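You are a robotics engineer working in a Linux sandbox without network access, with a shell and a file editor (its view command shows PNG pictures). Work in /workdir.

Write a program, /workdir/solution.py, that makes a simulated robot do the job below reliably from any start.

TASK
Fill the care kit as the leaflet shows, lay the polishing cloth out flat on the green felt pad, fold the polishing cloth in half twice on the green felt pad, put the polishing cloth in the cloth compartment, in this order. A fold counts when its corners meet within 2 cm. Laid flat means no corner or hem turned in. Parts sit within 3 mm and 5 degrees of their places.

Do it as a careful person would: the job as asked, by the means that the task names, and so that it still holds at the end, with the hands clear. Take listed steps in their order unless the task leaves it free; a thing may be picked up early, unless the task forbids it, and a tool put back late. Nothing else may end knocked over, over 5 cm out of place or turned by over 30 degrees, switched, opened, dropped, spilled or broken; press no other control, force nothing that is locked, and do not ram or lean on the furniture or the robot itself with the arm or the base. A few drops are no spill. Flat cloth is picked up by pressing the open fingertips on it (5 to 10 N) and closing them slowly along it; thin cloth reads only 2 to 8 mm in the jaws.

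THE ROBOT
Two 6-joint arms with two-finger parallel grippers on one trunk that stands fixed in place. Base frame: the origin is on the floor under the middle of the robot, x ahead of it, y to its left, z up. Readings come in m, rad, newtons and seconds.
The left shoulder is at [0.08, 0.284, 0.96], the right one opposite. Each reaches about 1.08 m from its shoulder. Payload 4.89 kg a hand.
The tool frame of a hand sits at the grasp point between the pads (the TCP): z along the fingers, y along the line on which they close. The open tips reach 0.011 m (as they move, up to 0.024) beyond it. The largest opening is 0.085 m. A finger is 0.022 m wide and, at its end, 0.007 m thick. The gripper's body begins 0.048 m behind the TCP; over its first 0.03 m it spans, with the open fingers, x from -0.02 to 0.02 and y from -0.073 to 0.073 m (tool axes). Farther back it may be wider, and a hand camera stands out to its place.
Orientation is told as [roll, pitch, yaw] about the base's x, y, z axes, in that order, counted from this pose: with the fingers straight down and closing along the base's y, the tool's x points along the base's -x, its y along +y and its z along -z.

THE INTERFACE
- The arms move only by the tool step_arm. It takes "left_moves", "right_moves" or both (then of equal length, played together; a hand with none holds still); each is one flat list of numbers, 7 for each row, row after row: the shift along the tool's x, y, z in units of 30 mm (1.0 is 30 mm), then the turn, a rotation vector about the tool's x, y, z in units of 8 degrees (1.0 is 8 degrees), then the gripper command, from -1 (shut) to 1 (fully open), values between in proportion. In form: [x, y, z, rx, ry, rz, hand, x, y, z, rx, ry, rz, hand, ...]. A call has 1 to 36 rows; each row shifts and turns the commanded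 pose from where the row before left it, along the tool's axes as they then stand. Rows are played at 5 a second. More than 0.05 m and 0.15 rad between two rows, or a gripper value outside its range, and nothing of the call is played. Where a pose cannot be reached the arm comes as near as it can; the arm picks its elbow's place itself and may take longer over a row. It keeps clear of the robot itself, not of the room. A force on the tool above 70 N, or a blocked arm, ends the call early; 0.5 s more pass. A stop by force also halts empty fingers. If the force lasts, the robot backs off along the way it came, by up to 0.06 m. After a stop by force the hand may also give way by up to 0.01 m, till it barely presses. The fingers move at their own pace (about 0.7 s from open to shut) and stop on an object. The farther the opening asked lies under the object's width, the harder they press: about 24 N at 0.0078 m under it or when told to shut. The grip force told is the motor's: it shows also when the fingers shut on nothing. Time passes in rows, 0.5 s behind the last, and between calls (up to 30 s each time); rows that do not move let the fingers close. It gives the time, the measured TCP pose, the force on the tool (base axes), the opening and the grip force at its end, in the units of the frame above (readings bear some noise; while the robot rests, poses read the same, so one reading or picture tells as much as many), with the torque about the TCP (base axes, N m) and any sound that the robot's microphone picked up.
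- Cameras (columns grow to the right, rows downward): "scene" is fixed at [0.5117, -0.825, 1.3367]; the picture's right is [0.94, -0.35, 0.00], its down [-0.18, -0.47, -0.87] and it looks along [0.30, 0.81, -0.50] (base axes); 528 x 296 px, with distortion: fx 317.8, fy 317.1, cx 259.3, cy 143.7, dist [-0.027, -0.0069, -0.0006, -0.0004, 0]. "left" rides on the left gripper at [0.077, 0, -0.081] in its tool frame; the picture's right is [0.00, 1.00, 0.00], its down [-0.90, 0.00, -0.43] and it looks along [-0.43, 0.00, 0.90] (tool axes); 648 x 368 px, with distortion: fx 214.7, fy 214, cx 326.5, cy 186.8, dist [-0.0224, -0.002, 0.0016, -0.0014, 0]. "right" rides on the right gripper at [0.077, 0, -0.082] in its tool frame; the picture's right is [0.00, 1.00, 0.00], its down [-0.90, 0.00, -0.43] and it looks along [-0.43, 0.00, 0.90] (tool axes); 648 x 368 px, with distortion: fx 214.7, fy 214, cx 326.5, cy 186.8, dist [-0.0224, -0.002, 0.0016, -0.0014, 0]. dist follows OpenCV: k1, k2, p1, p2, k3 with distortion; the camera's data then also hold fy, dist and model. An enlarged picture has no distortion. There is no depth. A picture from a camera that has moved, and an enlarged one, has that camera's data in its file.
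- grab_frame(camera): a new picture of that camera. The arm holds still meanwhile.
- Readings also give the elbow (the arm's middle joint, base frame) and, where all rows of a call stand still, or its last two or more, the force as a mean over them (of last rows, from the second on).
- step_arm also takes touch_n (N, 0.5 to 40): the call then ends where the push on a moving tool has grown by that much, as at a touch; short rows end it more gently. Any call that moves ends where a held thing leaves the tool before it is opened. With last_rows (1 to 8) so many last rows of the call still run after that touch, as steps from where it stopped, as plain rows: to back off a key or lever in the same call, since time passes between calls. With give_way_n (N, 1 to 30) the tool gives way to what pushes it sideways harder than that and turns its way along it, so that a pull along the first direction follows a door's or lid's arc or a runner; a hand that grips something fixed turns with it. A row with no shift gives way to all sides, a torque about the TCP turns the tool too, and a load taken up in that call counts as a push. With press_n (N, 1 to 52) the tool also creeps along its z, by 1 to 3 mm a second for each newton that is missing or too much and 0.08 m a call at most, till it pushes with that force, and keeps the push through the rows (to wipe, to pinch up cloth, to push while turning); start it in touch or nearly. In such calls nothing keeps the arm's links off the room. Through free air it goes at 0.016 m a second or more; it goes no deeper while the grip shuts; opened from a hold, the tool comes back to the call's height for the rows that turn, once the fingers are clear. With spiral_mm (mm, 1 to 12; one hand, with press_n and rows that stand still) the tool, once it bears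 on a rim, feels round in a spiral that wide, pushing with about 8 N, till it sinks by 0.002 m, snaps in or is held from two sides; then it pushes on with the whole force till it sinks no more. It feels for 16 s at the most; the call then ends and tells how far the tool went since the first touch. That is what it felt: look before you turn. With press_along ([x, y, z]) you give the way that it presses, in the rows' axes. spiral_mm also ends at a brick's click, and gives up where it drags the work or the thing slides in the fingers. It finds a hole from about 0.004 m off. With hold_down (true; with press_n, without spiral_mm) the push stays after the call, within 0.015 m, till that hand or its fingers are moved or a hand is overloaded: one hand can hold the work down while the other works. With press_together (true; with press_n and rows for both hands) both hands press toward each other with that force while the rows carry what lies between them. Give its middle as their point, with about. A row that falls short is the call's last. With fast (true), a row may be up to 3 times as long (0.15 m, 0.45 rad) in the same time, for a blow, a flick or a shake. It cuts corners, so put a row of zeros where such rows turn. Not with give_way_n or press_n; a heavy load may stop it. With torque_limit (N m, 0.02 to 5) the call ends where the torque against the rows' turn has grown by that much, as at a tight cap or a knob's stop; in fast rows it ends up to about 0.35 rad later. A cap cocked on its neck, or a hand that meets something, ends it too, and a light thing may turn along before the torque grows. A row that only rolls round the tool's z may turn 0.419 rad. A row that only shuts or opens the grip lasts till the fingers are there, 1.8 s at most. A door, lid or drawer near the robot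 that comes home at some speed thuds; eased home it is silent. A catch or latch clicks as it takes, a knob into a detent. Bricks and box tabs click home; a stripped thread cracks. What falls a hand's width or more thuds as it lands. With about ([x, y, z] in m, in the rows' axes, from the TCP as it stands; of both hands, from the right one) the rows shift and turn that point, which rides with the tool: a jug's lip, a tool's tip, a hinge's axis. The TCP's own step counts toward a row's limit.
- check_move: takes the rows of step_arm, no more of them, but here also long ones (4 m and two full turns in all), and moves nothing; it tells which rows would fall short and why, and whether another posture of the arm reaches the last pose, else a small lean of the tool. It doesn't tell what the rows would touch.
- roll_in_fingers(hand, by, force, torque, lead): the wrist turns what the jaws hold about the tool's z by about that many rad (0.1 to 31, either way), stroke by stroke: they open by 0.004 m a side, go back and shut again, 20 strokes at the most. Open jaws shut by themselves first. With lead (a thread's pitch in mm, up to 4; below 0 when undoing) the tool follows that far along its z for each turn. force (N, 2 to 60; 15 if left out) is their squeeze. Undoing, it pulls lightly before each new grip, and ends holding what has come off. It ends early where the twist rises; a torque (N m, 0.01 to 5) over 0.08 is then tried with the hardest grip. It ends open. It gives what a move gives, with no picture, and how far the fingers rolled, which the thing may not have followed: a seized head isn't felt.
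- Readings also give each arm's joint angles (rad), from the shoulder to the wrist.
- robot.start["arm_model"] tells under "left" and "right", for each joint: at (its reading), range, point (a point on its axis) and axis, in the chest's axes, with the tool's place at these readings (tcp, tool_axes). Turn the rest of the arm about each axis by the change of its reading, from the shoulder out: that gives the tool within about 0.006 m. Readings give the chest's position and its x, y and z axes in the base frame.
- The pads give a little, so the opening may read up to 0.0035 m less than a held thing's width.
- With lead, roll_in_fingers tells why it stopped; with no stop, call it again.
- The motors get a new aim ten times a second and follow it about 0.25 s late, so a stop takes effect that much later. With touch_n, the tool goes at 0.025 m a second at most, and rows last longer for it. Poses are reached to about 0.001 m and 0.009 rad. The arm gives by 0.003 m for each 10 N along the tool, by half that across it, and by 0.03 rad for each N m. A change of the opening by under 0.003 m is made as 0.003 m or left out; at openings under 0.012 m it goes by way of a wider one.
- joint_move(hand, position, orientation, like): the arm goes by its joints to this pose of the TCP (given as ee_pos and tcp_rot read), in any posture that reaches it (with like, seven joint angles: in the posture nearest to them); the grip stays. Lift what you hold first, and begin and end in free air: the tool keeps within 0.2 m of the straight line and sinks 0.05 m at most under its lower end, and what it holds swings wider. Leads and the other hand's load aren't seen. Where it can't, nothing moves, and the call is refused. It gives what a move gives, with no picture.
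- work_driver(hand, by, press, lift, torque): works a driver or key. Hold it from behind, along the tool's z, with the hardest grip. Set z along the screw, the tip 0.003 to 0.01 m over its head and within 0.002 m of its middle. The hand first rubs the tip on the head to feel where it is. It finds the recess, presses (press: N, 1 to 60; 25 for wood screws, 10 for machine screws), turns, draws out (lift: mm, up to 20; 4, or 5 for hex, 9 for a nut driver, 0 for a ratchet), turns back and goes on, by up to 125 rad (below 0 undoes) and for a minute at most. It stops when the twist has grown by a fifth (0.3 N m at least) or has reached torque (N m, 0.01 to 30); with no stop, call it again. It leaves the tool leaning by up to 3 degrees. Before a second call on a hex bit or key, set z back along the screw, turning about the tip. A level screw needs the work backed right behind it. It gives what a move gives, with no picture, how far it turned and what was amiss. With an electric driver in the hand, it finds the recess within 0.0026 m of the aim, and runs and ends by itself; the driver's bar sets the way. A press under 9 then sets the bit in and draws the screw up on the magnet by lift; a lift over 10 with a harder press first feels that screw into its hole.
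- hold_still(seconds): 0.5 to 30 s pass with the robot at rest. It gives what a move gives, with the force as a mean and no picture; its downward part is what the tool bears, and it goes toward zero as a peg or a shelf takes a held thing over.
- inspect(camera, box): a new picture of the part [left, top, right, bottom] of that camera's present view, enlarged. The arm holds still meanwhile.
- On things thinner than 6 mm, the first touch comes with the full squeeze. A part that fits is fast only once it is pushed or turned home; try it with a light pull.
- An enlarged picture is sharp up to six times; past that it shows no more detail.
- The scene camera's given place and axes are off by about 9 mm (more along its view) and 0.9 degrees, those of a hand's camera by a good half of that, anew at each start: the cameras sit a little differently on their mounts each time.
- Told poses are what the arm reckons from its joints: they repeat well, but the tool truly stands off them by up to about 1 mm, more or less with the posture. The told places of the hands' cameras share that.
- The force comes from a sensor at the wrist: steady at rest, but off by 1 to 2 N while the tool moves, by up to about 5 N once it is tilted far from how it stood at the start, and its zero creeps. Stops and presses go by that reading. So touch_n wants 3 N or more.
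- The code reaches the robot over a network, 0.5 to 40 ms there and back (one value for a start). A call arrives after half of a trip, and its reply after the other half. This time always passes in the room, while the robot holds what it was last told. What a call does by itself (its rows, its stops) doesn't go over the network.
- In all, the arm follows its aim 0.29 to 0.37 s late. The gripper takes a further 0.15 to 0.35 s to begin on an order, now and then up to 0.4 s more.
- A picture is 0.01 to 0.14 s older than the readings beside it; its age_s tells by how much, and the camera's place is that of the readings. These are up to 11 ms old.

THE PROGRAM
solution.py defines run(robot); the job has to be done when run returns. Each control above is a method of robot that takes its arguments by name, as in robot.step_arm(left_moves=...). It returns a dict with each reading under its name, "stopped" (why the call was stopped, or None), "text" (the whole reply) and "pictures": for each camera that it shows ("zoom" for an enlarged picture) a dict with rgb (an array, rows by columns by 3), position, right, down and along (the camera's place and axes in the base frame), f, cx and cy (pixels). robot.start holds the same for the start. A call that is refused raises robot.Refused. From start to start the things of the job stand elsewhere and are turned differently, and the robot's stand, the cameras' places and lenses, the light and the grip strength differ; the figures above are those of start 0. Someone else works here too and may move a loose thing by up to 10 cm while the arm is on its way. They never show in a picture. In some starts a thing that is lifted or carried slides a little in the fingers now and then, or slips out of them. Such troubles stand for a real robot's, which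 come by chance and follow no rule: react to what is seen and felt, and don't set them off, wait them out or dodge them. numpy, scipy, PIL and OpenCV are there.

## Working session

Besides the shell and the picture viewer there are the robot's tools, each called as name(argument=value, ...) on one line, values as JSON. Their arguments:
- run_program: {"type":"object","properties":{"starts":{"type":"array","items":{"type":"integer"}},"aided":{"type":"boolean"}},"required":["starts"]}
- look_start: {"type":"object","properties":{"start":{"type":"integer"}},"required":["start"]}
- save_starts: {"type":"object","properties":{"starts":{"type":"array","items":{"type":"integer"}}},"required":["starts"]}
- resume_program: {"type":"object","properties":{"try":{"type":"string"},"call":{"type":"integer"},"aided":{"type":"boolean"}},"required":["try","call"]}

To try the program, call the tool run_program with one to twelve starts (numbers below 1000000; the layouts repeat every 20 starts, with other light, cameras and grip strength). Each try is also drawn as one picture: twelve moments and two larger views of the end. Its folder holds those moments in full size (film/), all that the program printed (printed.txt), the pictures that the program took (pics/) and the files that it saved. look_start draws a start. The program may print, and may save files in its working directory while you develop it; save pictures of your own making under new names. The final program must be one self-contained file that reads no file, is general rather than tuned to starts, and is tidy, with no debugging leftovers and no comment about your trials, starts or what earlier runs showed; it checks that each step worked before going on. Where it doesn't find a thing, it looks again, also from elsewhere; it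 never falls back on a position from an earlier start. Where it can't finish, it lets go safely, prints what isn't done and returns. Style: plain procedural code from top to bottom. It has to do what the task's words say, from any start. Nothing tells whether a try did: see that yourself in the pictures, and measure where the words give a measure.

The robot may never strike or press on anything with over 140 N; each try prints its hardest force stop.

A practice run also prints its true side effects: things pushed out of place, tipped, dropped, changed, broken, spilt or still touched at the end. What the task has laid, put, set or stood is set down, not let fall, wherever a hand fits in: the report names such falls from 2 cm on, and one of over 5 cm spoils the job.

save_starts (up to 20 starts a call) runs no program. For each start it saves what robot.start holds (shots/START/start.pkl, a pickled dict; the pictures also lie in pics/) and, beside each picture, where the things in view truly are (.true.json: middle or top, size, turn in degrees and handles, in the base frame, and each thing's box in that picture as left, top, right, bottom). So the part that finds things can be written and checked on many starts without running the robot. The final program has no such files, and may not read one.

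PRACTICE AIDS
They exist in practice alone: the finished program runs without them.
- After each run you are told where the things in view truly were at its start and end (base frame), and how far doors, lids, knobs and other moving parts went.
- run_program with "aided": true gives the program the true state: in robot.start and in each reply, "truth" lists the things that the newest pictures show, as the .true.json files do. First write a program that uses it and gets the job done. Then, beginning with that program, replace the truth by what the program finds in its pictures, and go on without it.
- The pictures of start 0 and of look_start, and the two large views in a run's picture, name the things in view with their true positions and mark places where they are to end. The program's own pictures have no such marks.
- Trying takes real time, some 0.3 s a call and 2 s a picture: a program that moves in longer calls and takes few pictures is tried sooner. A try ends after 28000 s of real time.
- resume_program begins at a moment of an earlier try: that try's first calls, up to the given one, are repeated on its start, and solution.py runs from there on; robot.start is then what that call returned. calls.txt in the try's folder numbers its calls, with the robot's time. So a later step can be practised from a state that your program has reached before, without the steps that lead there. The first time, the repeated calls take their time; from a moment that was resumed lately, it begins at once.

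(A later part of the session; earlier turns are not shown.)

```bash
cd /workdir && ls src && wc -l src/*.py && cat src/*.py | awk 'length>120 {print NR": "length": "$0}'
```

```text
00_head.py
10_motion.py
20_vision.py
30_find.py
35_survey.py
40_kit.py
50_spread.py
60_fold.py
70_run.py
   47 src/00_head.py
  160 src/10_motion.py
  293 src/20_vision.py
  379 src/30_find.py
  158 src/35_survey.py
  430 src/40_kit.py
  229 src/50_spread.py
  349 src/60_fold.py
   34 src/70_run.py
 2079 total
528: 123:                        tone="brown", levels=(0.056, 0.064), hold=0.040, width=0.034, waist=0.035, shoulder=(0.063, 0.072)),
672: 123:     """The best place near a point for an upright part, and how well it stands out. In the tray, give its foot's height."""
802: 132:     points = [(x - height_of(name) / 2, y, 0.85 * part["size"]) for x in np.linspace(*part["shoulder"], 7) for y in (-0.006, 0.006)]
821: 127:         fits += [fit(rough + np.r_[by * heading(rough[3]), 0], least, (0.002, 0.002)) for by in np.linspace(-0.018, 0.018, 13)]
822: 131:     place, met = max(fits, key=lambda found: found[1] + seam_depth(pic, name, found[0]) + 0.4 * shoulder_tone(pic, name, found[0]))
1382: 126:             worth = -misfit - 0.2 * abs(along) - 0.02 * askew - 0.008 * failed - 0.003 * (size != np.min(PARTS[name]["size"]))
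1566: 121:          corner_pose(vec(x - 0.12, y, high), yaw, 0.8), corner_pose(vec(x - 0.12, y, low + 0.125), yaw, 0.8), step=0.035)
1729: 123:     follow({hand: [shifted(q, 0.012 * UP), shifted(q, 0.025 * UP), shifted(q, 0.025 * UP)] for hand, q in pressed.items()})
1841: 123:                (0.032, 0, -0.001), (0.024, 0, 0.001), (0.016, -0.001, 0.002), (0.008, -0.002, 0.003)] + [(0, 0, 0.006)] * 3
1865: 122:         follow_hem([(near + share * (end - near) + height * UP, pitch) for share, height, pitch in stations], along, 0.02)
1872: 124:     follow_hem([(end + ahead * along + height * UP, 0) for ahead, height in ((0.012, 0.019), (0.03, 0.016), (0.03, 0.046))],
2016: 131:     peel = [pose(q[:3] + (x, 0, z), -QUARTER, (pitch, 0)) for x, z, pitch in ((0, 0.04, 1.0), (0.03, 0.1, 0.7), (0.08, 0.18, 0.5))]
2021: 126:     follow({"right": [q, q, shifted(q, 0.01 * UP + 0.008 * ahead), shifted(q, 0.1 * UP + 0.008 * ahead)]}, 0.015, [0.022] * 4)
2056: 127:         follow({hand: [shifted(here(hand), (over[2] - start[2]) * UP), shifted(here(hand), over - start)] for hand in holding})
```

```bash
cd /workdir && cat src/00_head.py src/70_run.py; cat mk.sh
```

```text
"""Fill the care kit, lay the polishing cloth flat, fold it twice and put it in its compartment."""
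import cv2
import numpy as np
from scipy import ndimage
from scipy.spatial import ConvexHull
from scipy.spatial.transform import Rotation

HANDS = ("left", "right")
UP = np.array([0.0, 0.0, 1.0])
QUARTER = np.pi / 2

# What the robot knows at the moment: last readings, grip commands, camera corrections, things found.
S = {}


def vec(*values):
    return np.array(values, float)


def unit(v):
    return v / (np.linalg.norm(v) + 1e-12)


def heading(angle):
    return vec(np.cos(angle), np.sin(angle), 0)


def bearing(v):
    return float(np.arctan2(v[1], v[0]))


def wrap(angle, period=2 * np.pi):
    return (angle + period / 2) % period - period / 2


def turn(angle):
    return Rotation.from_rotvec([0, 0, angle]).as_matrix()


def at_height(p, z):
    return vec(p[0], p[1], z)


def apart(a, b):
    return float(np.hypot(a[0] - b[0], a[1] - b[1]))




# ---------------------------------------------------------------- the job

def leave():
    """Set down on the pad whatever the hands still hold, and take them clear."""
    holding = [hand for hand in HANDS if S["grip"][hand] == 0 and opening(hand) > 0.0007]
    if holding:
        start = np.mean([here(hand)[:3] for hand in holding], 0)
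        over = placed(S["pad"], vec(-0.06, 0, 0.3))
        follow({hand: [shifted(here(hand), (over[2] - start[2]) * UP), shifted(here(hand), over - start)] for hand in holding})
        follow({hand: [shifted(here(hand), -0.28 * UP)] for hand in holding}, 0.005, touch_n=4)
        let_go(holding, max(opening(hand) for hand in holding) + 0.02)
    for hand in HANDS:
        park(hand)


def run(robot):
    begin(robot)
    to_do = ["fill the care kit", "lay the cloth out flat", "fold the cloth twice", "put the cloth in its compartment"]
    try:
        survey()
        fill_kit()
        to_do.pop(0)
        corners = spread_cloth()
        to_do.pop(0)
        packet, along = fold_cloth(corners)
        to_do.pop(0)
        stow_cloth(packet, along)
        print("The job is done.")
    except (Stuck, robot.Refused) as reason:
        print(f"Stopped, as {reason}. Not done: {'; '.join(to_do)}.")
    if "edge" in S:
        leave()
#!/bin/bash
cd /workdir; cat src/*.py dev/dbg.py > solution.py; [ -n "$2" ] && python3 dev/st.py "$2" >> solution.py; cat dev/$1.py >> solution.py; python3 -m py_compile solution.py
```

```bash
cd /workdir && cat src/10_motion.py src/20_vision.py
```

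```text
# ---------------------------------------------------------------- moving the arms
#
# A pose is [x, y, z, yaw, lean x, lean y]: the place of the shut fingertips, the turn of the hand
# about its fingers, and the way in which the fingers are tipped from straight down (rad).

FINGERS_DOWN = np.diag([-1.0, 1.0, -1.0])
TIP = 0.023
WIDEST = 0.085
LONGEST_STRETCH = 0.80


def pose(tip, yaw=0.0, lean=(0.0, 0.0)):
    return vec(tip[0], tip[1], tip[2], yaw, lean[0], lean[1])


def shifted(q, by):
    return q + np.r_[by, 0, 0, 0]


def tool_axes(q):
    return Rotation.from_rotvec([q[5], -q[4], 0]).as_matrix() @ turn(q[3]) @ FINGERS_DOWN


def at_level(q, z):
    return shifted(q, (z - q[2]) * UP)


def advanced(q, by):
    return shifted(q, by * tool_axes(q)[:, 2])


def tip_shortfall(width):
    """How far open fingertips stay behind the place of shut ones."""
    return 0.013 * (width / WIDEST) ** 2.7


def finger_boxes(width):
    """One finger and its half of the gripper's body, as boxes in the tool's axes, from the shut tip."""
    end, half = -tip_shortfall(width), width / 2
    return [((-0.011, half, end - 0.012), (0.011, half + 0.008, end)),
            ((-0.011, half, end - 0.039), (0.011, half + 0.013, end - 0.012)),
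            ((-0.014, half, end - 0.057), (0.014, half + 0.027, end - 0.036)),
            ((-0.020, 0.4 * half + 0.003, -0.087), (0.020, 0.5 * half + 0.053, end - 0.058)),
            ((-0.020, 0.0, -0.100), (0.020, 0.047, -0.071))]


def pose_of(tip, axes):
    lean = unit(axes[:2, 2]) * np.arccos(np.clip(-axes[2, 2], -1, 1))
    return pose(tip, bearing((tool_axes(pose(tip, 0, lean)) @ FINGERS_DOWN).T @ -axes[:, 0]), lean)


def here(hand):
    axes = Rotation.from_euler("xyz", S["now"][hand + "_tcp_rot"]).as_matrix() @ FINGERS_DOWN
    q = pose_of(vec(*S["now"][hand + "_ee_pos"]) + TIP * axes[:, 2], axes)
    outward = arm_plane(hand, q[:3] - 0.265 * axes[:, 2])
    q[3] = outward + wrap(q[3] - outward)
    return q


def opening(hand):
    return S["now"][hand + "_width"]


def arm_plane(hand, wrist):
    """Bearing of the plane in which the arm bends when its wrist is at this point."""
    out = wrist - S["base"][hand]
    side = 0.134 if hand == "left" else -0.134
    return bearing(out) + np.arcsin(np.clip(side / np.hypot(out[0], out[1]), -1, 1))


def stretch(hand, q):
    """Distance that upper arm and forearm have to span for a pose."""
    along = tool_axes(q)[:, 2]
    wrist = q[:3] - 0.265 * along
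    across = heading(arm_plane(hand, wrist) + QUARTER)
    span = wrist - 0.1 * unit(np.cross(along, across)) - S["base"][hand]
    return np.linalg.norm(span - across * (span @ across))


def reachable(hand, tip, yaw=0.0, lean=(0.0, 0.0)):
    """The pose, with the fingers tipped outward no more than the arm's reach demands."""
    outward = unit((tip - S["base"][hand])[:2])
    for extra in np.arange(0, 1.0, 0.02):
        q = pose(tip, yaw, np.add(lean, extra * outward))
        if stretch(hand, q) < LONGEST_STRETCH:
            break
    return q


def rows_between(a, b, count, width):
    rows = []
    points = [a + (b - a) * k / count for k in range(count + 1)]
    for p, q in zip(points, points[1:]):
        was, will = tool_axes(p), tool_axes(q)
        shift = was.T @ (q[:3] - TIP * will[:, 2] - p[:3] + TIP * was[:, 2])
        spin = Rotation.from_matrix(was.T @ will).as_rotvec()
        grip = np.clip(2 * width / WIDEST - 1, -1, 1)
        rows.append([float(v) for v in (*shift / 0.03, *spin / np.radians(8), grip)])
    return rows


def follow(ways, step=0.04, widths=None, **options):
    """Play poses for one hand or, in step, for both. Returns whether the last ones were reached."""
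    rows = {hand: [] for hand in ways}
    last = {hand: here(hand) for hand in ways}
    for k in range(len(next(iter(ways.values())))):
        count = 1
        for hand, way in ways.items():
            change = way[k] - last[hand]
            turning = abs(change[3]) + np.linalg.norm(change[4:])
            count = max(count, np.ceil(np.linalg.norm(change[:3]) / step), np.ceil(turning / 0.14))
        for hand, way in ways.items():
            if widths is not None:
                S["grip"][hand] = widths[k]
            rows[hand] += rows_between(last[hand], way[k], int(count), S["grip"][hand])
            last[hand] = way[k]
    for first in range(0, len(next(iter(rows.values()))), 36):
        moves = {hand + "_moves": sum(rows[hand][first:first + 36], []) for hand in ways}
        S["now"] = S["robot"].step_arm(**moves, **options)
        if S["now"]["stopped"] or "reach" in S["now"]["text"] or "would meet" in S["now"]["text"]:
            break
    return not S["now"]["stopped"] and all(
        np.linalg.norm(here(hand)[:3] - last[hand][:3]) < 0.012 for hand in ways)


def move(hand, *way, step=0.04, width=None, **options):
    if width is not None:
        S["grip"][hand] = width
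    return follow({hand: way}, step, **options)


def settle(hand, q):
    """Take out what the arm still lags behind a pose."""
    if np.linalg.norm(here(hand)[:3] - q[:3]) > 0.0014:
        move(hand, q)


def set_grip(hands, width):
    follow({hand: [here(hand)] * 2 for hand in hands}, widths=[width] * 2)


def touched():
    return "as was asked" in (S["now"]["stopped"] or "")


def begin(robot):
    start = robot.start
    chest = vec(*start["chest position"])
    S.clear()
    S.update(robot=robot, now=start, grey={}, mount={}, grip={}, base={}, camera={})
    for hand in HANDS:
        S["mount"][hand] = np.zeros(6)
        S["grip"][hand] = opening(hand)
        S["base"][hand] = chest + start["arm_model"][hand]["point"][0]
        q, pic = here(hand), start["pictures"][hand]
        view = np.column_stack([pic["right"], pic["down"], pic["along"]])
        lens = {key: pic[key] for key in ("f", "fy", "cx", "cy", "dist") if key in pic}
        S["camera"][hand] = (tool_axes(q).T @ (pic["position"] - q[:3]), tool_axes(q).T @ view, lens, pic["rgb"].shape)


# ---------------------------------------------------------------- pictures and geometry

# How far a hand camera may sit off its told place (m) and axes (rad).
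MOUNT_SPREAD = vec(0.003, 0.003, 0.008, 0.006, 0.006, 0.006)

# Colours as ranges of log(red / green), log(green / blue) and log(brightness), against the table's grey.
TONES = {
    "felt": ((-2.0, -0.13), (-0.1, 0.6), (-1.0, 2.0)),
    "pine": ((-0.04, 0.22), (0.10, 0.50), (0.45, 3.0)),
    "shaded pine": ((-0.04, 0.16), (0.06, 0.52), (-0.1, 3.0)),
    "beech": ((0.06, 0.32), (0.17, 0.48), (0.55, 3.0)),
    "cork": ((0.17, 0.42), (0.27, 0.48), (0.45, 3.0)),
    "lacquer": ((-0.10, 0.185), (0.35, 3.0), (0.3, 3.0)),
    "yellow": ((-0.10, 0.30), (0.43, 3.0), (0.15, 3.0)),
    "brown": ((0.28, 1.00), (0.33, 2.0), (-0.3, 0.80)),
    "red": ((0.50, 2.00), (-0.02, 0.40), (-0.2, 2.0)),
    "black": ((-0.20, 0.25), (-0.20, 0.28), (-4.0, -0.48)),
    "shiny black": ((-0.30, 0.25), (-0.40, 0.12), (-4.0, 0.45)),
    "cloth": ((0.02, 0.45), (0.28, 3.0), (-0.9, 3.0)),
    "cloth on pine": ((-0.05, 0.45), (0.48, 3.0), (-0.9, 3.0)),
    "table": ((-0.10, 0.12), (-0.10, 0.12), (-0.9, 0.45)),
}

# The colours that may be behind a patch that is burnt out to white.
PALE = ("beech", "cork", "lacquer")


def aimed(pic, mount):
    """The picture with its camera's place and axes corrected by a mount error."""
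    axes = np.column_stack([pic["right"], pic["down"], pic["along"]])
    focal = vec(pic["f"], pic.get("fy", pic["f"]))
    return dict(pic, eye=pic["position"] + axes @ mount[:3], focal=focal,
                axes=axes @ Rotation.from_rotvec(mount[3:]).as_matrix())


def distorted(pic, xy):
    k1, k2, p1, p2, k3 = pic.get("dist", (0, 0, 0, 0, 0))
    x, y = xy[..., 0], xy[..., 1]
    r2 = np.minimum(x * x + y * y, 4.0)
    k = 1 + r2 * (k1 + r2 * (k2 + r2 * k3))
    return np.stack([x * k + 2 * p1 * x * y + p2 * (r2 + 2 * x * x),
                     y * k + 2 * p2 * x * y + p1 * (r2 + 2 * y * y)], -1)


def project(pic, points):
    local = (points - pic["eye"]) @ pic["axes"]
    xy = local[..., :2] / np.maximum(local[..., 2:], 1e-3)
    return distorted(pic, xy) * pic["focal"] + (pic["cx"], pic["cy"])


def rays(pic, pixels):
    seen = (np.asarray(pixels, float) - (pic["cx"], pic["cy"])) / pic["focal"]
    xy = seen
    for _ in range(6):
        xy = xy + seen - distorted(pic, xy)
    return np.concatenate([xy, np.ones_like(xy[..., :1])], -1) @ pic["axes"].T


def on_level(pic, pixels, z):
    """Where the lines of sight through these pixels meet the height z."""
    ray = rays(pic, pixels)
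    return pic["eye"] + ray * ((z - pic["eye"][2]) / np.minimum(ray[..., 2], -1e-3))[..., None]


def sample(pic, image, points):
    pixels = project(pic, points).astype(np.float32)
    flat = pixels.reshape(-1, pixels.shape[-2], 2)
    values = cv2.remap(image, flat[..., 0], flat[..., 1], cv2.INTER_LINEAR)
    return values.reshape(pixels.shape[:-1] + image.shape[2:])


def grid(centre, half, z, cell):
    """Points of a level square; rows run along x and columns along y."""
    steps = np.arange(-round(half / cell), round(half / cell) + 1) * cell
    x, y = np.meshgrid(centre[0] + steps, centre[1] + steps, indexing="ij")
    return np.stack([x, y, np.full_like(x, z)], -1)


def box_corners(low, high):
    return np.array([(x, y, z) for x in (low[0], high[0]) for y in (low[1], high[1]) for z in (low[2], high[2])])


def blot(pic, mask, points):
    pixels = np.clip(project(pic, points), -5000, 5000)
    cv2.fillConvexPoly(mask, cv2.convexHull(np.round(pixels).astype(np.int32)), 0)


def table_grey(pixels):
    """The table's colour as a camera shows it. A warm or cool cast leaves green midway between red and blue."""
    red, green, blue = np.log(pixels).T
    grey = np.median(pixels[np.abs(green - (red + blue) / 2) < 0.08], 0)
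    for _ in range(2):
        shares = pixels / grey
        plain = (np.ptp(shares, axis=1) < 0.3 * shares.mean(1)) & (shares[:, 1] < 1.12 * shares[:, 0])
        grey = np.median(pixels[plain], 0)
    return grey


def prepared(pic, hand, q, width):
    """A hand camera's picture, with its colours balanced and a mask of what the fingers leave free."""
    pic = aimed(pic, S["mount"][hand])
    free = np.ones(pic["rgb"].shape[:2], np.float32)
    for low, high in finger_boxes(width):
        for side in (1, -1):
            corners = box_corners(np.subtract(low, 0.003), np.add(high, 0.003)) * (1, side, 1)
            blot(pic, free, q[:3] + corners @ tool_axes(q).T)
    colour = cv2.GaussianBlur(pic["rgb"].astype(np.float32), (0, 0), 0.7) + 4
    light = colour.mean(-1)
    dim = (free > 0) & (light > 30) & (light < 140)
    if hand not in S["grey"]:
        S["grey"][hand] = table_grey(colour[dim])
    relative = np.log(colour / S["grey"][hand])
    tones = np.dstack([relative[..., 0] - relative[..., 1], relative[..., 1] - relative[..., 2], relative.max(-1)])
    plain = dim & (np.abs(tones[..., :2]).max(-1) < 0.08)
    level = np.median(tones[..., 2][plain]) if plain.mean() > 0.03 else 0.0
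    tones[..., 2] -= level
    burnt_out = colour[..., :2] > 250
    tones[..., :2] = np.where(burnt_out, np.maximum(tones[..., :2], (0.08, 0.14)), tones[..., :2])
    lost_red = (burnt_out[..., :1] & ~burnt_out[..., 1:]) * np.float32((0.15, 0, 0))
    balanced = np.exp(relative - level).astype(np.float32)
    return dict(pic, free=free, tones=tones.astype(np.float32), lost_red=lost_red, glare=burnt_out.all(-1),
                balanced=balanced, hand=hand)


def table_shade(pic):
    """How much brighter the table is round each pixel than it is on the whole."""
    hues, light = pic["tones"][::4, ::4, :2], pic["tones"][::4, ::4, 2]
    plain = (np.abs(hues).max(-1) < 0.12) * (np.abs(light - 0.1) < 0.6) * pic["free"][::4, ::4]
    total, share = (ndimage.gaussian_filter(layer, 0.023 * pic["f"]) for layer in (plain * light, plain))
    return cv2.resize(total / (share + 0.02), pic["free"].shape[::-1])


def likeness(pic, tone):
    """For each pixel, from 0 to 1, how well it has this colour."""
    low, high = np.transpose(TONES[tone])
    tones = pic["tones"] - table_shade(pic)[..., None] * (0, 0, 1) if tone == "black" else pic["tones"]
    inside = np.minimum(tones + pic["lost_red"] - low, high - tones) / (0.06, 0.08, 0.2)
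    return np.clip(inside.min(-1) + 0.5, 0.85 * pic["glare"] * (tone in PALE), 1).astype(np.float32)


def mix(pic, red, green, blue):
    return pic["balanced"] @ np.float32((red, green, blue))


def look(hand, at=None, size=None):
    """A picture from a hand; with a point and a size (m), an enlarged one of that place."""
    if at is None:
        pic = S["robot"].grab_frame(camera=hand)["pictures"][hand]
    else:
        q = here(hand)
        axes = tool_axes(q)
        eye, view, lens, (rows, columns, _) = S["camera"][hand]
        camera = dict(lens, position=q[:3] + axes @ eye)
        camera.update(zip(("right", "down", "along"), (axes @ view).T))
        camera = aimed(camera, S["mount"][hand])
        rim = project(camera, at + size / 2 * np.array([heading(a) for a in np.arange(8) * np.pi / 4]))
        low = np.clip(rim.min(0), 0, (columns - 60, rows - 40))
        high = np.clip(rim.max(0), low + (60, 40), (columns, rows))
        pic = S["robot"].inspect(camera=hand, box=[int(v) for v in (*low, *high)])["pictures"]["zoom"]
    return prepared(pic, hand, here(hand), opening(hand))


def plan_view(pics, tone, centre, half, heights, cell, unseen=0.0, strict=False):
    """Map of where a colour stands at these heights; if strict, in every picture that sees the place."""
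    least, total, count = 1.0, 0.0, 0
    for pic in pics:
        image = np.dstack([likeness(pic, tone) * pic["free"], pic["free"]])
        layer = np.mean([sample(pic, image, grid(centre, half, z, cell)) for z in heights], 0)
        seen = layer[..., 1] > 0.45
        share = layer[..., 0] / np.maximum(layer[..., 1], 0.85)
        least, total, count = np.minimum(least, np.where(seen, share, 1)), total + seen * share, count + seen
    mean = total / np.maximum(count, 1)
    return np.where(count > 0, (least + mean) / 2 * (count / len(pics)) ** 0.6 if strict else mean, unseen)


def best_match(plan, centre, cell, size, yaws, border, allowed=None):
    """Where a disc (size: diameter) or rectangle (size: two sides) stands out best on a map."""
    reach = int((np.linalg.norm(size) / 2 + border) / cell) + 2
    local = grid((0, 0), reach * cell, 0, cell)
    best = (-1.0, None, 0.0)
    for yaw in yaws:
        if np.size(size) == 1:
            beyond = np.linalg.norm(local, axis=-1) - size / 2
        else:
            beyond = (np.abs(local @ turn(yaw))[..., :2] - np.divide(size, 2)).max(-1)
        inside, ring = beyond < 0, (beyond > 0) & (beyond < border)
        kernel = (inside / inside.sum() - ring / ring.sum()).astype(np.float32)
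        score = cv2.filter2D(plan.astype(np.float32), -1, kernel, borderType=cv2.BORDER_CONSTANT)
        if allowed is not None:
            score[~allowed] = -1
        index = np.unravel_index(score.argmax(), score.shape)
        if score[index] > best[0]:
            best = (float(score[index]), centre[:2] + (vec(*index) - plan.shape[0] // 2) * cell, yaw)
    return best


def snap(pic, image, points, normals, reach):
    """Along each normal, the offset at which the image falls most steeply, and by how much."""
    offsets = np.linspace(-reach, reach, 41)
    lines = points[:, None] + offsets[None, :, None] * normals[:, None]
    profile = sample(pic, image, lines)
    pixel = np.linalg.norm(points - pic["eye"], axis=1).mean() / pic["focal"][0]
    slope = -ndimage.gaussian_filter1d(profile, max(1.0, 0.7 * pixel / (reach / 20)), order=1, mode="nearest")
    best = np.clip(slope.argmax(1), 1, 39)
    index = np.arange(len(points))
    before, peak, after = slope[index, best - 1], slope[index, best], slope[index, best + 1]
    fine = np.clip(0.5 * (before - after) / np.minimum(before - 2 * peak + after, -1e-9), -1, 1)
    span = int(np.clip(2.5 * pixel / (reach / 20), 4, 15))
    fall = profile[index, np.maximum(best - span, 0)] - profile[index, np.minimum(best + span, 40)]
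    usable = (sample(pic, pic["free"], lines).min(1) > 0.99) & (best > 1) & (best < 39)
    return offsets[best] + fine * reach / 20, np.where(usable, fall, 0.0)


def rectangle_edges(centre, size, z, spacing=0.008, margin=0.004):
    """Points along a level rectangle, with their outward normals."""
    points, normals = [], []
    for k in range(4):
        out, along = heading(k * QUARTER), heading((k + 1) * QUARTER)
        half = size[(k + 1) % 2] / 2 - margin
        for t in np.linspace(-half, half, int(2 * half / spacing) + 2):
            points.append(at_height(centre, z) + out * size[k % 2] / 2 + along * t)
            normals.append(out)
    return np.array(points), np.array(normals)


def circle_edges(centre, diameter, z, count=24):
    normals = np.array([heading(a) for a in np.arange(count) * 2 * np.pi / count])
    return at_height(centre, z) + normals * diameter / 2, normals


def placed(place, points):
    """Points of a thing that stands at place = [x, y, z, yaw], in the base frame."""
    return place[:3] + points @ turn(place[3]).T


def block_outline(pic, place, size, spacing=0.008):
    """The edges of a block that stand out against the table: its top's far ones and its foot's near ones."""
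    points, normals = rectangle_edges((0, 0), size, size[2], spacing)
    facing = ((pic["eye"] - placed(place, points)) * (normals @ turn(place[3]).T)).sum(1) > 0
    points[facing, 2] = 0
    return points, normals


def fit_edges(pics, place, model, reaches, free=(0, 1, 3), mount_too=False):
    """Move a thing's model till its edges lie on those in the pictures.

    model(pic, place) lists (image, points, normals, least fall) in the thing's own frame. With
    mount_too, the camera's mount error is fitted as well. Returns the place and the share of
    the edge points that were met.
    """
    place, free, hand = np.array(place, float), list(free), pics[0]["hand"]
    mount, met = S["mount"][hand], 0.0
    for reach in reaches:
        found, asked = [], 0
        for pic in pics:
            pic = aimed(pic, mount)
            for image, points, normals, least in model(pic, place):
                world, outward = placed(place, points), normals @ turn(place[3]).T
                offset, fall = snap(pic, image, world, outward, reach)
                good = fall > least
                asked += (good | (sample(pic, pic["free"] * ~pic["glare"], world[None])[0] > 0.99)).sum()
                pixels = project(pic, world + offset[:, None] * outward)
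                found.append((pic, points[good], normals[good], pixels[good]))
        if sum(len(f[1]) for f in found) < 8:
            return place, 0.0

        def misfit(x):
            trial = place.copy()
            trial[free] = x[:len(free)]
            out = []
            for pic, points, normals, pixels in found:
                world = placed(trial, points)
                seen = on_level(aimed(pic, x[len(free):] if mount_too else mount), pixels, world[:, 2])
                out.append(((seen - world) * (normals @ turn(trial[3]).T)).sum(1))
            return np.concatenate(out)

        x = np.r_[place[free], mount] if mount_too else place[free]
        prior = np.r_[np.zeros(len(free)), 0.0015 / MOUNT_SPREAD][:len(x)]
        error = misfit(x)
        slopes = np.column_stack([(misfit(x + 1e-4 * e) - error) / 1e-4 for e in np.eye(len(x))])
        change = np.zeros(len(x))
        for scale in np.geomspace(reach, max(reach / 8, 0.0005), 8):
            weight = 1 / (1 + ((error + slopes @ change) / scale) ** 2) ** 2
            normal = slopes.T @ (slopes * weight[:, None]) + np.diag(prior ** 2 + 1e-6)
            change = -np.linalg.solve(normal, slopes.T @ (weight * error) + prior ** 2 * x)
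        x = x + change
        place[free] = x[:len(free)]
        mount = x[len(free):] if mount_too else mount
        met = (np.abs(misfit(x)) < 0.0012).sum() / max(asked, 1)
    S["mount"][hand] = mount
    return place, met
```

```bash
cd /workdir && cat src/30_find.py
```

```text
# ---------------------------------------------------------------- the pad, the tray and the parts

PAD_SIZE = (0.346, 0.346, 0.003)
TRAY_SIZE = (0.202, 0.342, 0.034)
TRAY_FLOOR = 0.006
TRAY_PLATE = 0.022
TRAY_WALL = 0.006
COMPARTMENT = vec(0, 0.07, TRAY_FLOOR)
TRAY_BAYS = (((0, 0.07), (0.19, 0.19)), ((0, -0.098), (0.19, 0.134)))
PLAY = 0.002

# The parts in the leaflet's order. size: diameter or sides; shape: heights with the share of that size
# there; shown: the rings of that shape that bear its colour; tone: that colour, and the heights at
# which to look for it; hold: height of the fingertips on the part; width: what the jaws close on;
# for a part on its side, waist: where along its height it is taken; ends: the rings that can be seen then.
STICK = dict(size=0.018, shape=((0, 1), (0.052, 1), (0.062, 0.67)), shown=(0, 1, 2),
             levels=(0.010, 0.020, 0.030, 0.040, 0.050), hold=0.034, width=0.018, waist=0.031)
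PARTS = {
    "wax tin": dict(size=0.056, shape=((0, 0.95), (0.0215, 0.95), (0.023, 1), (0.030, 1), (0.031, 0.97)),
                    shown=(2, 3), ends=(0, 4), seam=0.022,
                    tone="lacquer", levels=(0.030,), hold=0.019, width=0.056, waist=0.018),
    "cork block": dict(size=(0.080, 0.050), shape=((0, 1), (0.030, 1)), shown=(0, 1),
                       tone="cork", levels=(0.030,), hold=0.019, width=0.050),
    "wax brush": dict(size=0.044, shape=((0, 1), (0.021, 1), (0.0325, 1), (0.040, 0.55), (0.046, 0.52), (0.052, 0.66),
                                         (0.060, 0.55)), shown=(1, 2), ends=(1, 6),
                      tone="beech", levels=(0.022, 0.032), hold=0.041, width=0.028, waist=0.024),
    "oil bottle": dict(size=0.034, shape=((0, 1), (0.061, 1), (0.075, 0.62), (0.091, 0.62)), shown=(0, 1),
                       tone="brown", levels=(0.056, 0.064), hold=0.040, width=0.034, waist=0.035, shoulder=(0.063, 0.072)),
    "red wax stick": dict(STICK, tone="red"),
    "yellow wax stick": dict(STICK, tone="yellow"),
    "black wax stick": dict(STICK, tone="black"),
}
FLAT_PARTS = ("wax tin", "cork block")

# For each colour, how well a part has to stand out, and the mix of red, green and blue that shows its edge.
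LEAST_MATCH = {"lacquer": 0.29, "yellow": 0.12, "cork": 0.42, "beech": 0.32, "brown": 0.2, "red": 0.24, "black": 0.15}
EDGE_MIX = {"lacquer": (1, 0, -0.6), "yellow": (1, 0, -0.6), "cork": (1, 0, -0.6), "beech": (1, 0, -0.6),
            "brown": (2, 0, -1.7), "red": (2, -2, 0), "black": (-0.6, -0.6, -0.6)}

# The pockets in the tray's own frame.
POCKETS = {
    "wax tin": (0.058, -0.070), "cork block": (-0.030, -0.068), "wax brush": (0.060, -0.135),
    "oil bottle": (0.004, -0.135), "red wax stick": (-0.076, -0.151),
    "yellow wax stick": (-0.076, -0.113), "black wax stick": (-0.043, -0.132),
}


def height_of(name):
    return PARTS[name]["shape"][-1][0]


def outline(size, z, centre=(0, 0)):
    if np.size(size) == 1:
        return circle_edges(centre, size, z, 32)
    return rectangle_edges(centre, size, z, spacing=0.006)


def pad_model(pic, place):
    return [(mix(pic, -1, 1, 0), *block_outline(pic, place, PAD_SIZE), 0.08)]


def tray_model(pic, place):
    """The tray's outline where it is plain to see, the inner edges of its rims and its empty pockets."""
    wood = mix(pic, 0, 0, 1.1)
    points, normals = block_outline(pic, place, TRAY_SIZE)
    toward = (pic["eye"] - place[:3]) @ turn(place[3]) - points
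    side_face = TRAY_SIZE[2] * (toward * normals).sum(1) / toward[:, 2]
    plain = (side_face < 0.0005) | (side_face > 0.012)
    edges = [(wood, points[plain], normals[plain], 0.3)]
    edges += [(-wood, *rectangle_edges(centre, size, TRAY_SIZE[2]), 0.15) for centre, size in TRAY_BAYS]
    for name, centre in POCKETS.items():
        if name not in S["packed"]:
            edges.append((-wood, *outline(np.add(PARTS[name]["size"], PLAY), TRAY_PLATE, centre), 0.09))
    return edges


def find_pad(pic, table):
    """The pad's place, from one picture; its known size tells the table's height."""
    centre, cell = pic["eye"][:2] + (0.2, 0), 0.004
    for _ in range(2):
        plan = plan_view([pic], "felt", centre, 0.6, [table], cell, unseen=0.35)
        score, spot, yaw = best_match(plan, centre, cell, PAD_SIZE[:2], np.radians(range(-30, 31, 3)), 0.03)
        if score < 0.45:
            return None
        place, met = fit_edges([pic], vec(*spot, table, yaw), pad_model, (0.02, 0.01, 0.005), (0, 1, 2, 3))
        table = place[2]
    return place if met > 0.35 else None


def table_ends(pics, start, way, across, gap):
    """How far the table's top goes on from a point, along lines that lie side by side.

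    What hides the top for less than the gap (mm) is taken for a thing that stands on it.
    """
    ahead = np.arange(0.008, 0.6, 0.001)
    lines = start + across[:, None, None] * np.cross(UP, way) + ahead[None, :, None] * way
    ends = []
    for pic in pics:
        seen = sample(pic, pic["free"], lines) > 0.99
        top = seen & (sample(pic, likeness(pic, "table"), lines) > 0.5)
        beyond = ndimage.binary_opening(seen & ~top, np.ones((1, 5)))
        room = ndimage.binary_opening(~top, np.ones((1, gap)), border_value=1)
        edge = (beyond & room)[:, 1:] & top[:, :-1]
        ends += list(ahead[1:][edge.argmax(1)][edge.any(1)])
    return np.median(ends) if len(ends) > 8 else None


def find_tray(pics, near, half):
    """The tray's place near a point. Which end has the pockets is told while they are empty, and then kept."""
    cell, z = 0.003, S["table"] + TRAY_SIZE[2]
    plan = plan_view(pics, "pine", near, half + 0.22, [z], cell, unseen=0.4)
    allowed = np.abs(grid((0, 0), half + 0.22, 0, cell)).max(-1) < half
    score, spot, yaw = best_match(plan, near, cell, TRAY_SIZE[:2], np.radians(range(-45, 46, 3)), 0.02, allowed)
    first = S["tray"] is None
    yaws = [yaw, yaw + np.pi] if first else [S["tray"][3] + wrap(yaw - S["tray"][3], np.pi)]
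    fits = [fit_edges(pics, vec(*spot, S["table"], yaw), tray_model, (0.016, 0.008, 0.004, 0.003),
                      (0, 1, 2, 3) if first else (0, 1, 3)) for yaw in yaws]
    place, met = max(fits, key=lambda fit: fit[1])
    place[2] = S["table"]
    return place if score > 0.15 and met > (0.3 if first else 0.5) else None


def part_rings(name, rings=None, margin=0.0):
    """Points round a part at close heights, in its own frame, with their outward normals."""
    part = PARTS[name]
    heights, shares = np.transpose([part["shape"][k] for k in rings] if rings else part["shape"])
    levels = np.unique(np.r_[heights, np.arange(heights[0], heights[-1], 0.006)])
    found = [outline(np.multiply(part["size"], np.interp(z, heights, shares)) + 2 * margin, z) for z in levels]
    return np.concatenate([f[0] for f in found]), np.concatenate([f[1] for f in found])


def part_points(name, place, margin=0.0):
    return placed(place, part_rings(name, margin=margin)[0])


def without(pics, shapes):
    """The pictures with these convex things masked out."""
    pics = [dict(pic, free=pic["free"].copy()) for pic in pics]
    for pic in pics:
        for points in shapes:
            blot(pic, pic["free"], points)
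    return pics


def tray_points(margin=0.0):
    half = np.divide(TRAY_SIZE, 2) + margin
    return placed(S["tray"], box_corners((-half[0], -half[1], 0), (half[0], half[1], TRAY_SIZE[2])))


def foot_height(spot):
    on_pad = np.abs((at_height(spot, 0) - S["pad"][:3]) @ turn(S["pad"][3]))[:2].max() < PAD_SIZE[0] / 2
    return S["table"] + on_pad * PAD_SIZE[2]


def ground_height(points):
    """The height of the table or of the tray under these points."""
    local = ((points - S["tray"][:3]) @ turn(S["tray"][3]))[..., :2]
    height = TRAY_SIZE[2] * (np.abs(local) < np.divide(TRAY_SIZE[:2], 2)).all(-1)
    for (centre, size), floor in zip(TRAY_BAYS, (TRAY_FLOOR, TRAY_PLATE)):
        height = np.where((np.abs(local - centre) < np.divide(size, 2)).all(-1), floor, height)
    return S["table"] + height


def on_bench(points):
    """Which points lie on the part of the table where loose parts can be; the leaflet is behind the tray."""
    x, y = points[..., 0], points[..., 1]
    depth = np.where(y < S["tray"][1] - TRAY_SIZE[1] / 2 - 0.02, 0.16, TRAY_SIZE[0] / 2)
    return (x > S["edge"]) & (x < S["tray"][0] + depth) & (y > S["end"]) & (y < S["pad"][1] + 0.05)


def match_part(pics, name, centre, half, cell=0.002, foot=None):
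    """The best place near a point for an upright part, and how well it stands out. In the tray, give its foot's height."""
    part = PARTS[name]
    span = half + np.max(part["size"])
    slim = np.max(part["size"]) < 0.02
    heights = (foot or S["table"]) + vec(*part["levels"])
    tone = part["tone"].replace("black", "shiny black") if foot else part["tone"]
    plan = plan_view(pics, tone, centre, span, heights, cell, strict=slim)
    cells = grid(centre, span, 0, cell)
    allowed = (np.abs(cells[..., :2] - centre[:2]).max(-1) <= half) & on_bench(cells)
    yaws = [0.0] if np.size(part["size"]) == 1 else np.radians(range(-90, 90, 6))
    score, spot, yaw = best_match(plan, centre, cell, part["size"], yaws, 0.008, allowed)
    return score, None if spot is None else vec(*spot, foot or foot_height(spot), yaw)


def part_model(name):
    points, normals = part_rings(name, PARTS[name]["shown"])

    def model(pic, place):
        pixels = project(pic, placed(place, points))
        hull = ConvexHull(pixels).equations
        depth = -(pixels @ hull[:, :2].T + hull[:, 2]).max(1)
        on_outline = depth < 0.0002 * pic["focal"][0] / np.linalg.norm(place[:3] - pic["eye"])
        return [(mix(pic, *EDGE_MIX[PARTS[name]["tone"]]), points[on_outline], normals[on_outline], 0.15)]
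    return model


def fit_part(pic, name, place):
    """An upright part's place by its outline, which is tried at several distances from the camera."""
    free = (0, 1) if np.size(PARTS[name]["size"]) == 1 else (0, 1, 3)
    away = np.r_[unit(place[:2] - pic["eye"][:2]), 0, 0]
    fits = [fit_edges([pic], place + by * away, part_model(name), (0.006, 0.003, 0.002), free)
            for by in (0, -0.008, 0.008, -0.016, 0.016)]
    return max(fits, key=lambda fit: fit[1])


def pocket_place(name):
    return vec(*placed(S["tray"], vec(*POCKETS[name], TRAY_FLOOR)), S["tray"][3])


def packed_shapes(margin=0.003):
    return [part_points(name, pocket_place(name), margin) for name in S["packed"]]


def loose_shapes(but=None, margin=0.003):
    return [part_points(name, place, margin) for name, place in S["loose"].items() if name != but]


def other_things(name):
    """What to mask out when looking for a part; for a black one also the shadows round the others' feet."""
    shapes = [tray_points(0.003)] + packed_shapes() + loose_shapes(name)
    if PARTS[name]["tone"] == "black":
        wide = [tray_points(0.012)] + loose_shapes(name, 0.012)
        shapes += [points[points[:, 2] < points[:, 2].min() + 0.005] for points in wide]
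    return shapes


def spot_parts(pics, centre, half):
    """Note where the loose parts stand, the large ones first so that they are not taken for small ones."""
    S["loose"] = {}
    for name in sorted(PARTS, key=lambda name: -np.max(PARTS[name]["size"])):
        if name not in S["packed"]:
            score, place = match_part(without(pics, other_things(name)), name, centre, half)
            if score > LEAST_MATCH[PARTS[name]["tone"]]:
                S["loose"][name] = place


def parts_unmoved(pic):
    """Refine the places of the loose parts in a picture. False if one of them has gone from its place."""
    unmoved = True
    for name, place in S["loose"].items():
        masked = without([pic], other_things(name))[0]
        if sample(masked, masked["free"], part_points(name, place)[None]).mean() > 0.6:
            score, found = match_part([masked], name, place, 0.03, 0.001)
            if score > 0.8 * LEAST_MATCH[PARTS[name]["tone"]]:
                S["loose"][name] = found
            else:
                unmoved = False
    return unmoved


def match_lying(pics, name, centre, half):
    """The best place near a point for a part that lies on its side, and how well it stands out there."""
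    part, cell = PARTS[name], 0.002
    cells = grid(centre, half, S["table"] + part["size"] / 2, cell)
    wide, long = int((part["size"] + 0.02) / cell), int((part["size"] + height_of(name) + 0.02) / cell)
    shown, count = 0.0, 0
    for pic in pics:
        seen = (sample(pic, pic["free"], cells) > 0.99) & on_bench(cells)
        plan = sample(pic, mix(pic, *EDGE_MIX[part["tone"]]), cells)
        ground = np.max([ndimage.grey_opening(np.where(seen, plan, unseen), size)
                         for size, unseen in (((wide, wide), 9), ((1, long), -9), ((long, 1), -9))], 0)
        shown, count = shown + seen * np.clip((plan - ground) / 0.6, 0, 1), count + seen
    score, spot, yaw = best_match(ndimage.grey_closing(shown / np.maximum(count, 1), 5), centre, cell,
                                  (height_of(name), part["size"]), np.radians(range(0, 180, 6)), 0.008)
    return score, vec(*spot, foot_height(spot), yaw)


def lying_edges(name):
    """Points and normals of a lying part's flanks and of the upper halves of its rings; x is toward its top."""
    heights, shares = np.transpose(PARTS[name]["shape"])
    radius, ends = PARTS[name]["size"] / 2, PARTS[name].get("ends", range(len(heights)))
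    edges = [((x, side * radius * np.interp(x, heights, shares), 0), (0, side, 0))
             for x in np.arange(heights[ends[0]] + 0.002, heights[-1], 0.002) for side in (1, -1)]
    edges += [((heights[k], radius * shares[k] * np.sin(a), radius * shares[k] * np.cos(a)),
               (-1 if k == ends[0] else 1, 0, 0)) for k in ends for a in np.linspace(-1.2, 1.2, 9)]
    points, normals = np.swapaxes(edges, 0, 1)
    return points + (-heights[-1] / 2, 0, radius), normals


def lying_points(name, place):
    x, y, z = part_rings(name)[0].T
    return placed(place, np.column_stack([z - height_of(name) / 2, y, PARTS[name]["size"] / 2 - x]))


def seam_depth(pic, name, place):
    """How dark the line is at which a lying part's lid should begin."""
    if "seam" not in PARTS[name]:
        return 0.0
    radius, seam = PARTS[name]["size"] / 2, PARTS[name]["seam"] - height_of(name) / 2
    lines = np.array([[(seam + x, radius * np.sin(a), radius * (1 + np.cos(a))) for x in np.linspace(-0.002, 0.002, 21)]
                      for a in np.linspace(-1.2, 1.2, 15)])
    profile = np.median(sample(pic, pic["tones"], placed(place, lines))[..., 2], 0)
    return min((ndimage.grey_closing(profile, 11) - profile).max(), 0.2)


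def shoulder_tone(pic, name, place):
    """How much of the part's colour there is where a lying bottle's shoulder should be."""
    if "shoulder" not in PARTS[name]:
        return 0.0
    part = PARTS[name]
    points = [(x - height_of(name) / 2, y, 0.85 * part["size"]) for x in np.linspace(*part["shoulder"], 7) for y in (-0.006, 0.006)]
    return sample(pic, likeness(pic, part["tone"]), placed(place, np.array(points))[None]).mean()


def fit_lying(pic, name, place):
    """A lying part's place, with the yaw toward its top, and the share of its edges that were met.

    Edges that are much fainter than its flanks are taken for those of its shadow.
    """
    image, (points, normals) = mix(pic, *EDGE_MIX[PARTS[name]["tone"]]), lying_edges(name)

    def fit(start, least, reaches):
        return fit_edges([pic], start, lambda *_: [(image, points, normals, least)], reaches)

    fits = []
    for yaw in (place[3], place[3] + np.pi):
        rough = fit(vec(*place[:3], yaw), 0.15, (0.008, 0.005, 0.003))[0]
        falls = snap(pic, image, placed(rough, points), normals @ turn(rough[3]).T, 0.002)[1]
        least = np.clip(0.7 * np.median(falls), 0.15, 0.35)
        fits += [fit(rough + np.r_[by * heading(rough[3]), 0], least, (0.002, 0.002)) for by in np.linspace(-0.018, 0.018, 13)]
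    place, met = max(fits, key=lambda found: found[1] + seam_depth(pic, name, found[0]) + 0.4 * shoulder_tone(pic, name, found[0]))
    tone = {"black": "shiny black", "lacquer": "yellow"}.get(PARTS[name]["tone"], PARTS[name]["tone"])
    coloured = sample(pic, likeness(pic, tone), placed(place, points - 0.0015 * normals)[None]).mean()
    return place, met * (coloured > 0.08)


def silhouette(pic, points):
    outside = np.ones_like(pic["free"])
    blot(pic, outside, points)
    return outside == 0


def known_places(but):
    places = {name: pocket_place(name) for name in S["packed"]}
    return places | {name: place for name, place in S["loose"].items() if name != but}


def foreign(pic, name):
    """Which pixels have this part's colour, or show neither the table, the pad, the tray nor a flat part's top."""
    def has(tone):
        return likeness(pic, tone) > 0.5

    known = (has("table") & ~has("black") | has("felt")) & ~silhouette(pic, tray_points(-0.003))
    known |= has("shaded pine") & silhouette(pic, tray_points(0.003))
    if name != "wax brush":
        known &= ~has(PARTS[name]["tone"]) | pic["glare"]
    for other, place in known_places(name).items():
        if other in FLAT_PARTS:
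            known |= has(PARTS[other]["tone"]) & silhouette(pic, part_points(other, place, 0.003))
    pixel = (pic["eye"][2] - S["table"]) / pic["f"]
    gap = np.ones((int(0.006 / pixel) + 1,) * 2)
    labels, _ = ndimage.label(ndimage.binary_opening(known, gap))
    return (labels == 0) | (np.bincount(labels.ravel()) * pixel ** 2 < 0.8 * np.min(PARTS[name]["size"]) ** 2)[labels]


def stray_lump(pics, name, centre, half, cell):
    """Points that fill the largest space which no picture shows to be empty and no known part takes up."""
    cells = np.array([grid(centre, half, S["table"] + z, cell) for z in np.arange(0.002, 0.11, cell)])
    solid, views = on_bench(cells) & (cells[..., 2] > ground_height(cells)), 0
    tall = [part_points(other, place, 0.003) for other, place in known_places(name).items() if other not in FLAT_PARTS]
    for pic in without(pics, tall):
        layers = np.dstack([pic["free"], foreign(pic, name), silhouette(pic, tray_points())])
        free, strange, before_tray = np.moveaxis(sample(pic, layers, cells), -1, 0)
        sight = cells - pic["eye"]
        behind = pic["eye"] + sight * (S["table"] - pic["eye"][2]) / sight[..., 2:]
        seen = (free > 0.99) & (on_bench(behind - (0.01, 0.01, 0)) | (before_tray > 0.5))
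        solid &= ~seen | (strange > 0.5)
        views += seen
    labels, _ = ndimage.label(ndimage.binary_opening(solid & (views > 1), np.ones((round(0.008 / cell) + 1,) * 3)))
    sizes = np.bincount(labels.ravel())
    sizes[0] = 0
    if sizes.max() * cell ** 3 < 3e-6:
        return np.zeros((0, 3))
    middle = cells[labels == sizes.argmax()].mean(0)
    close = np.linalg.norm(cells - middle, axis=-1) < max(height_of(name), np.max(PARTS[name]["size"]))
    return cells[close & (sizes > 0.15 * sizes.max())[labels]]
```

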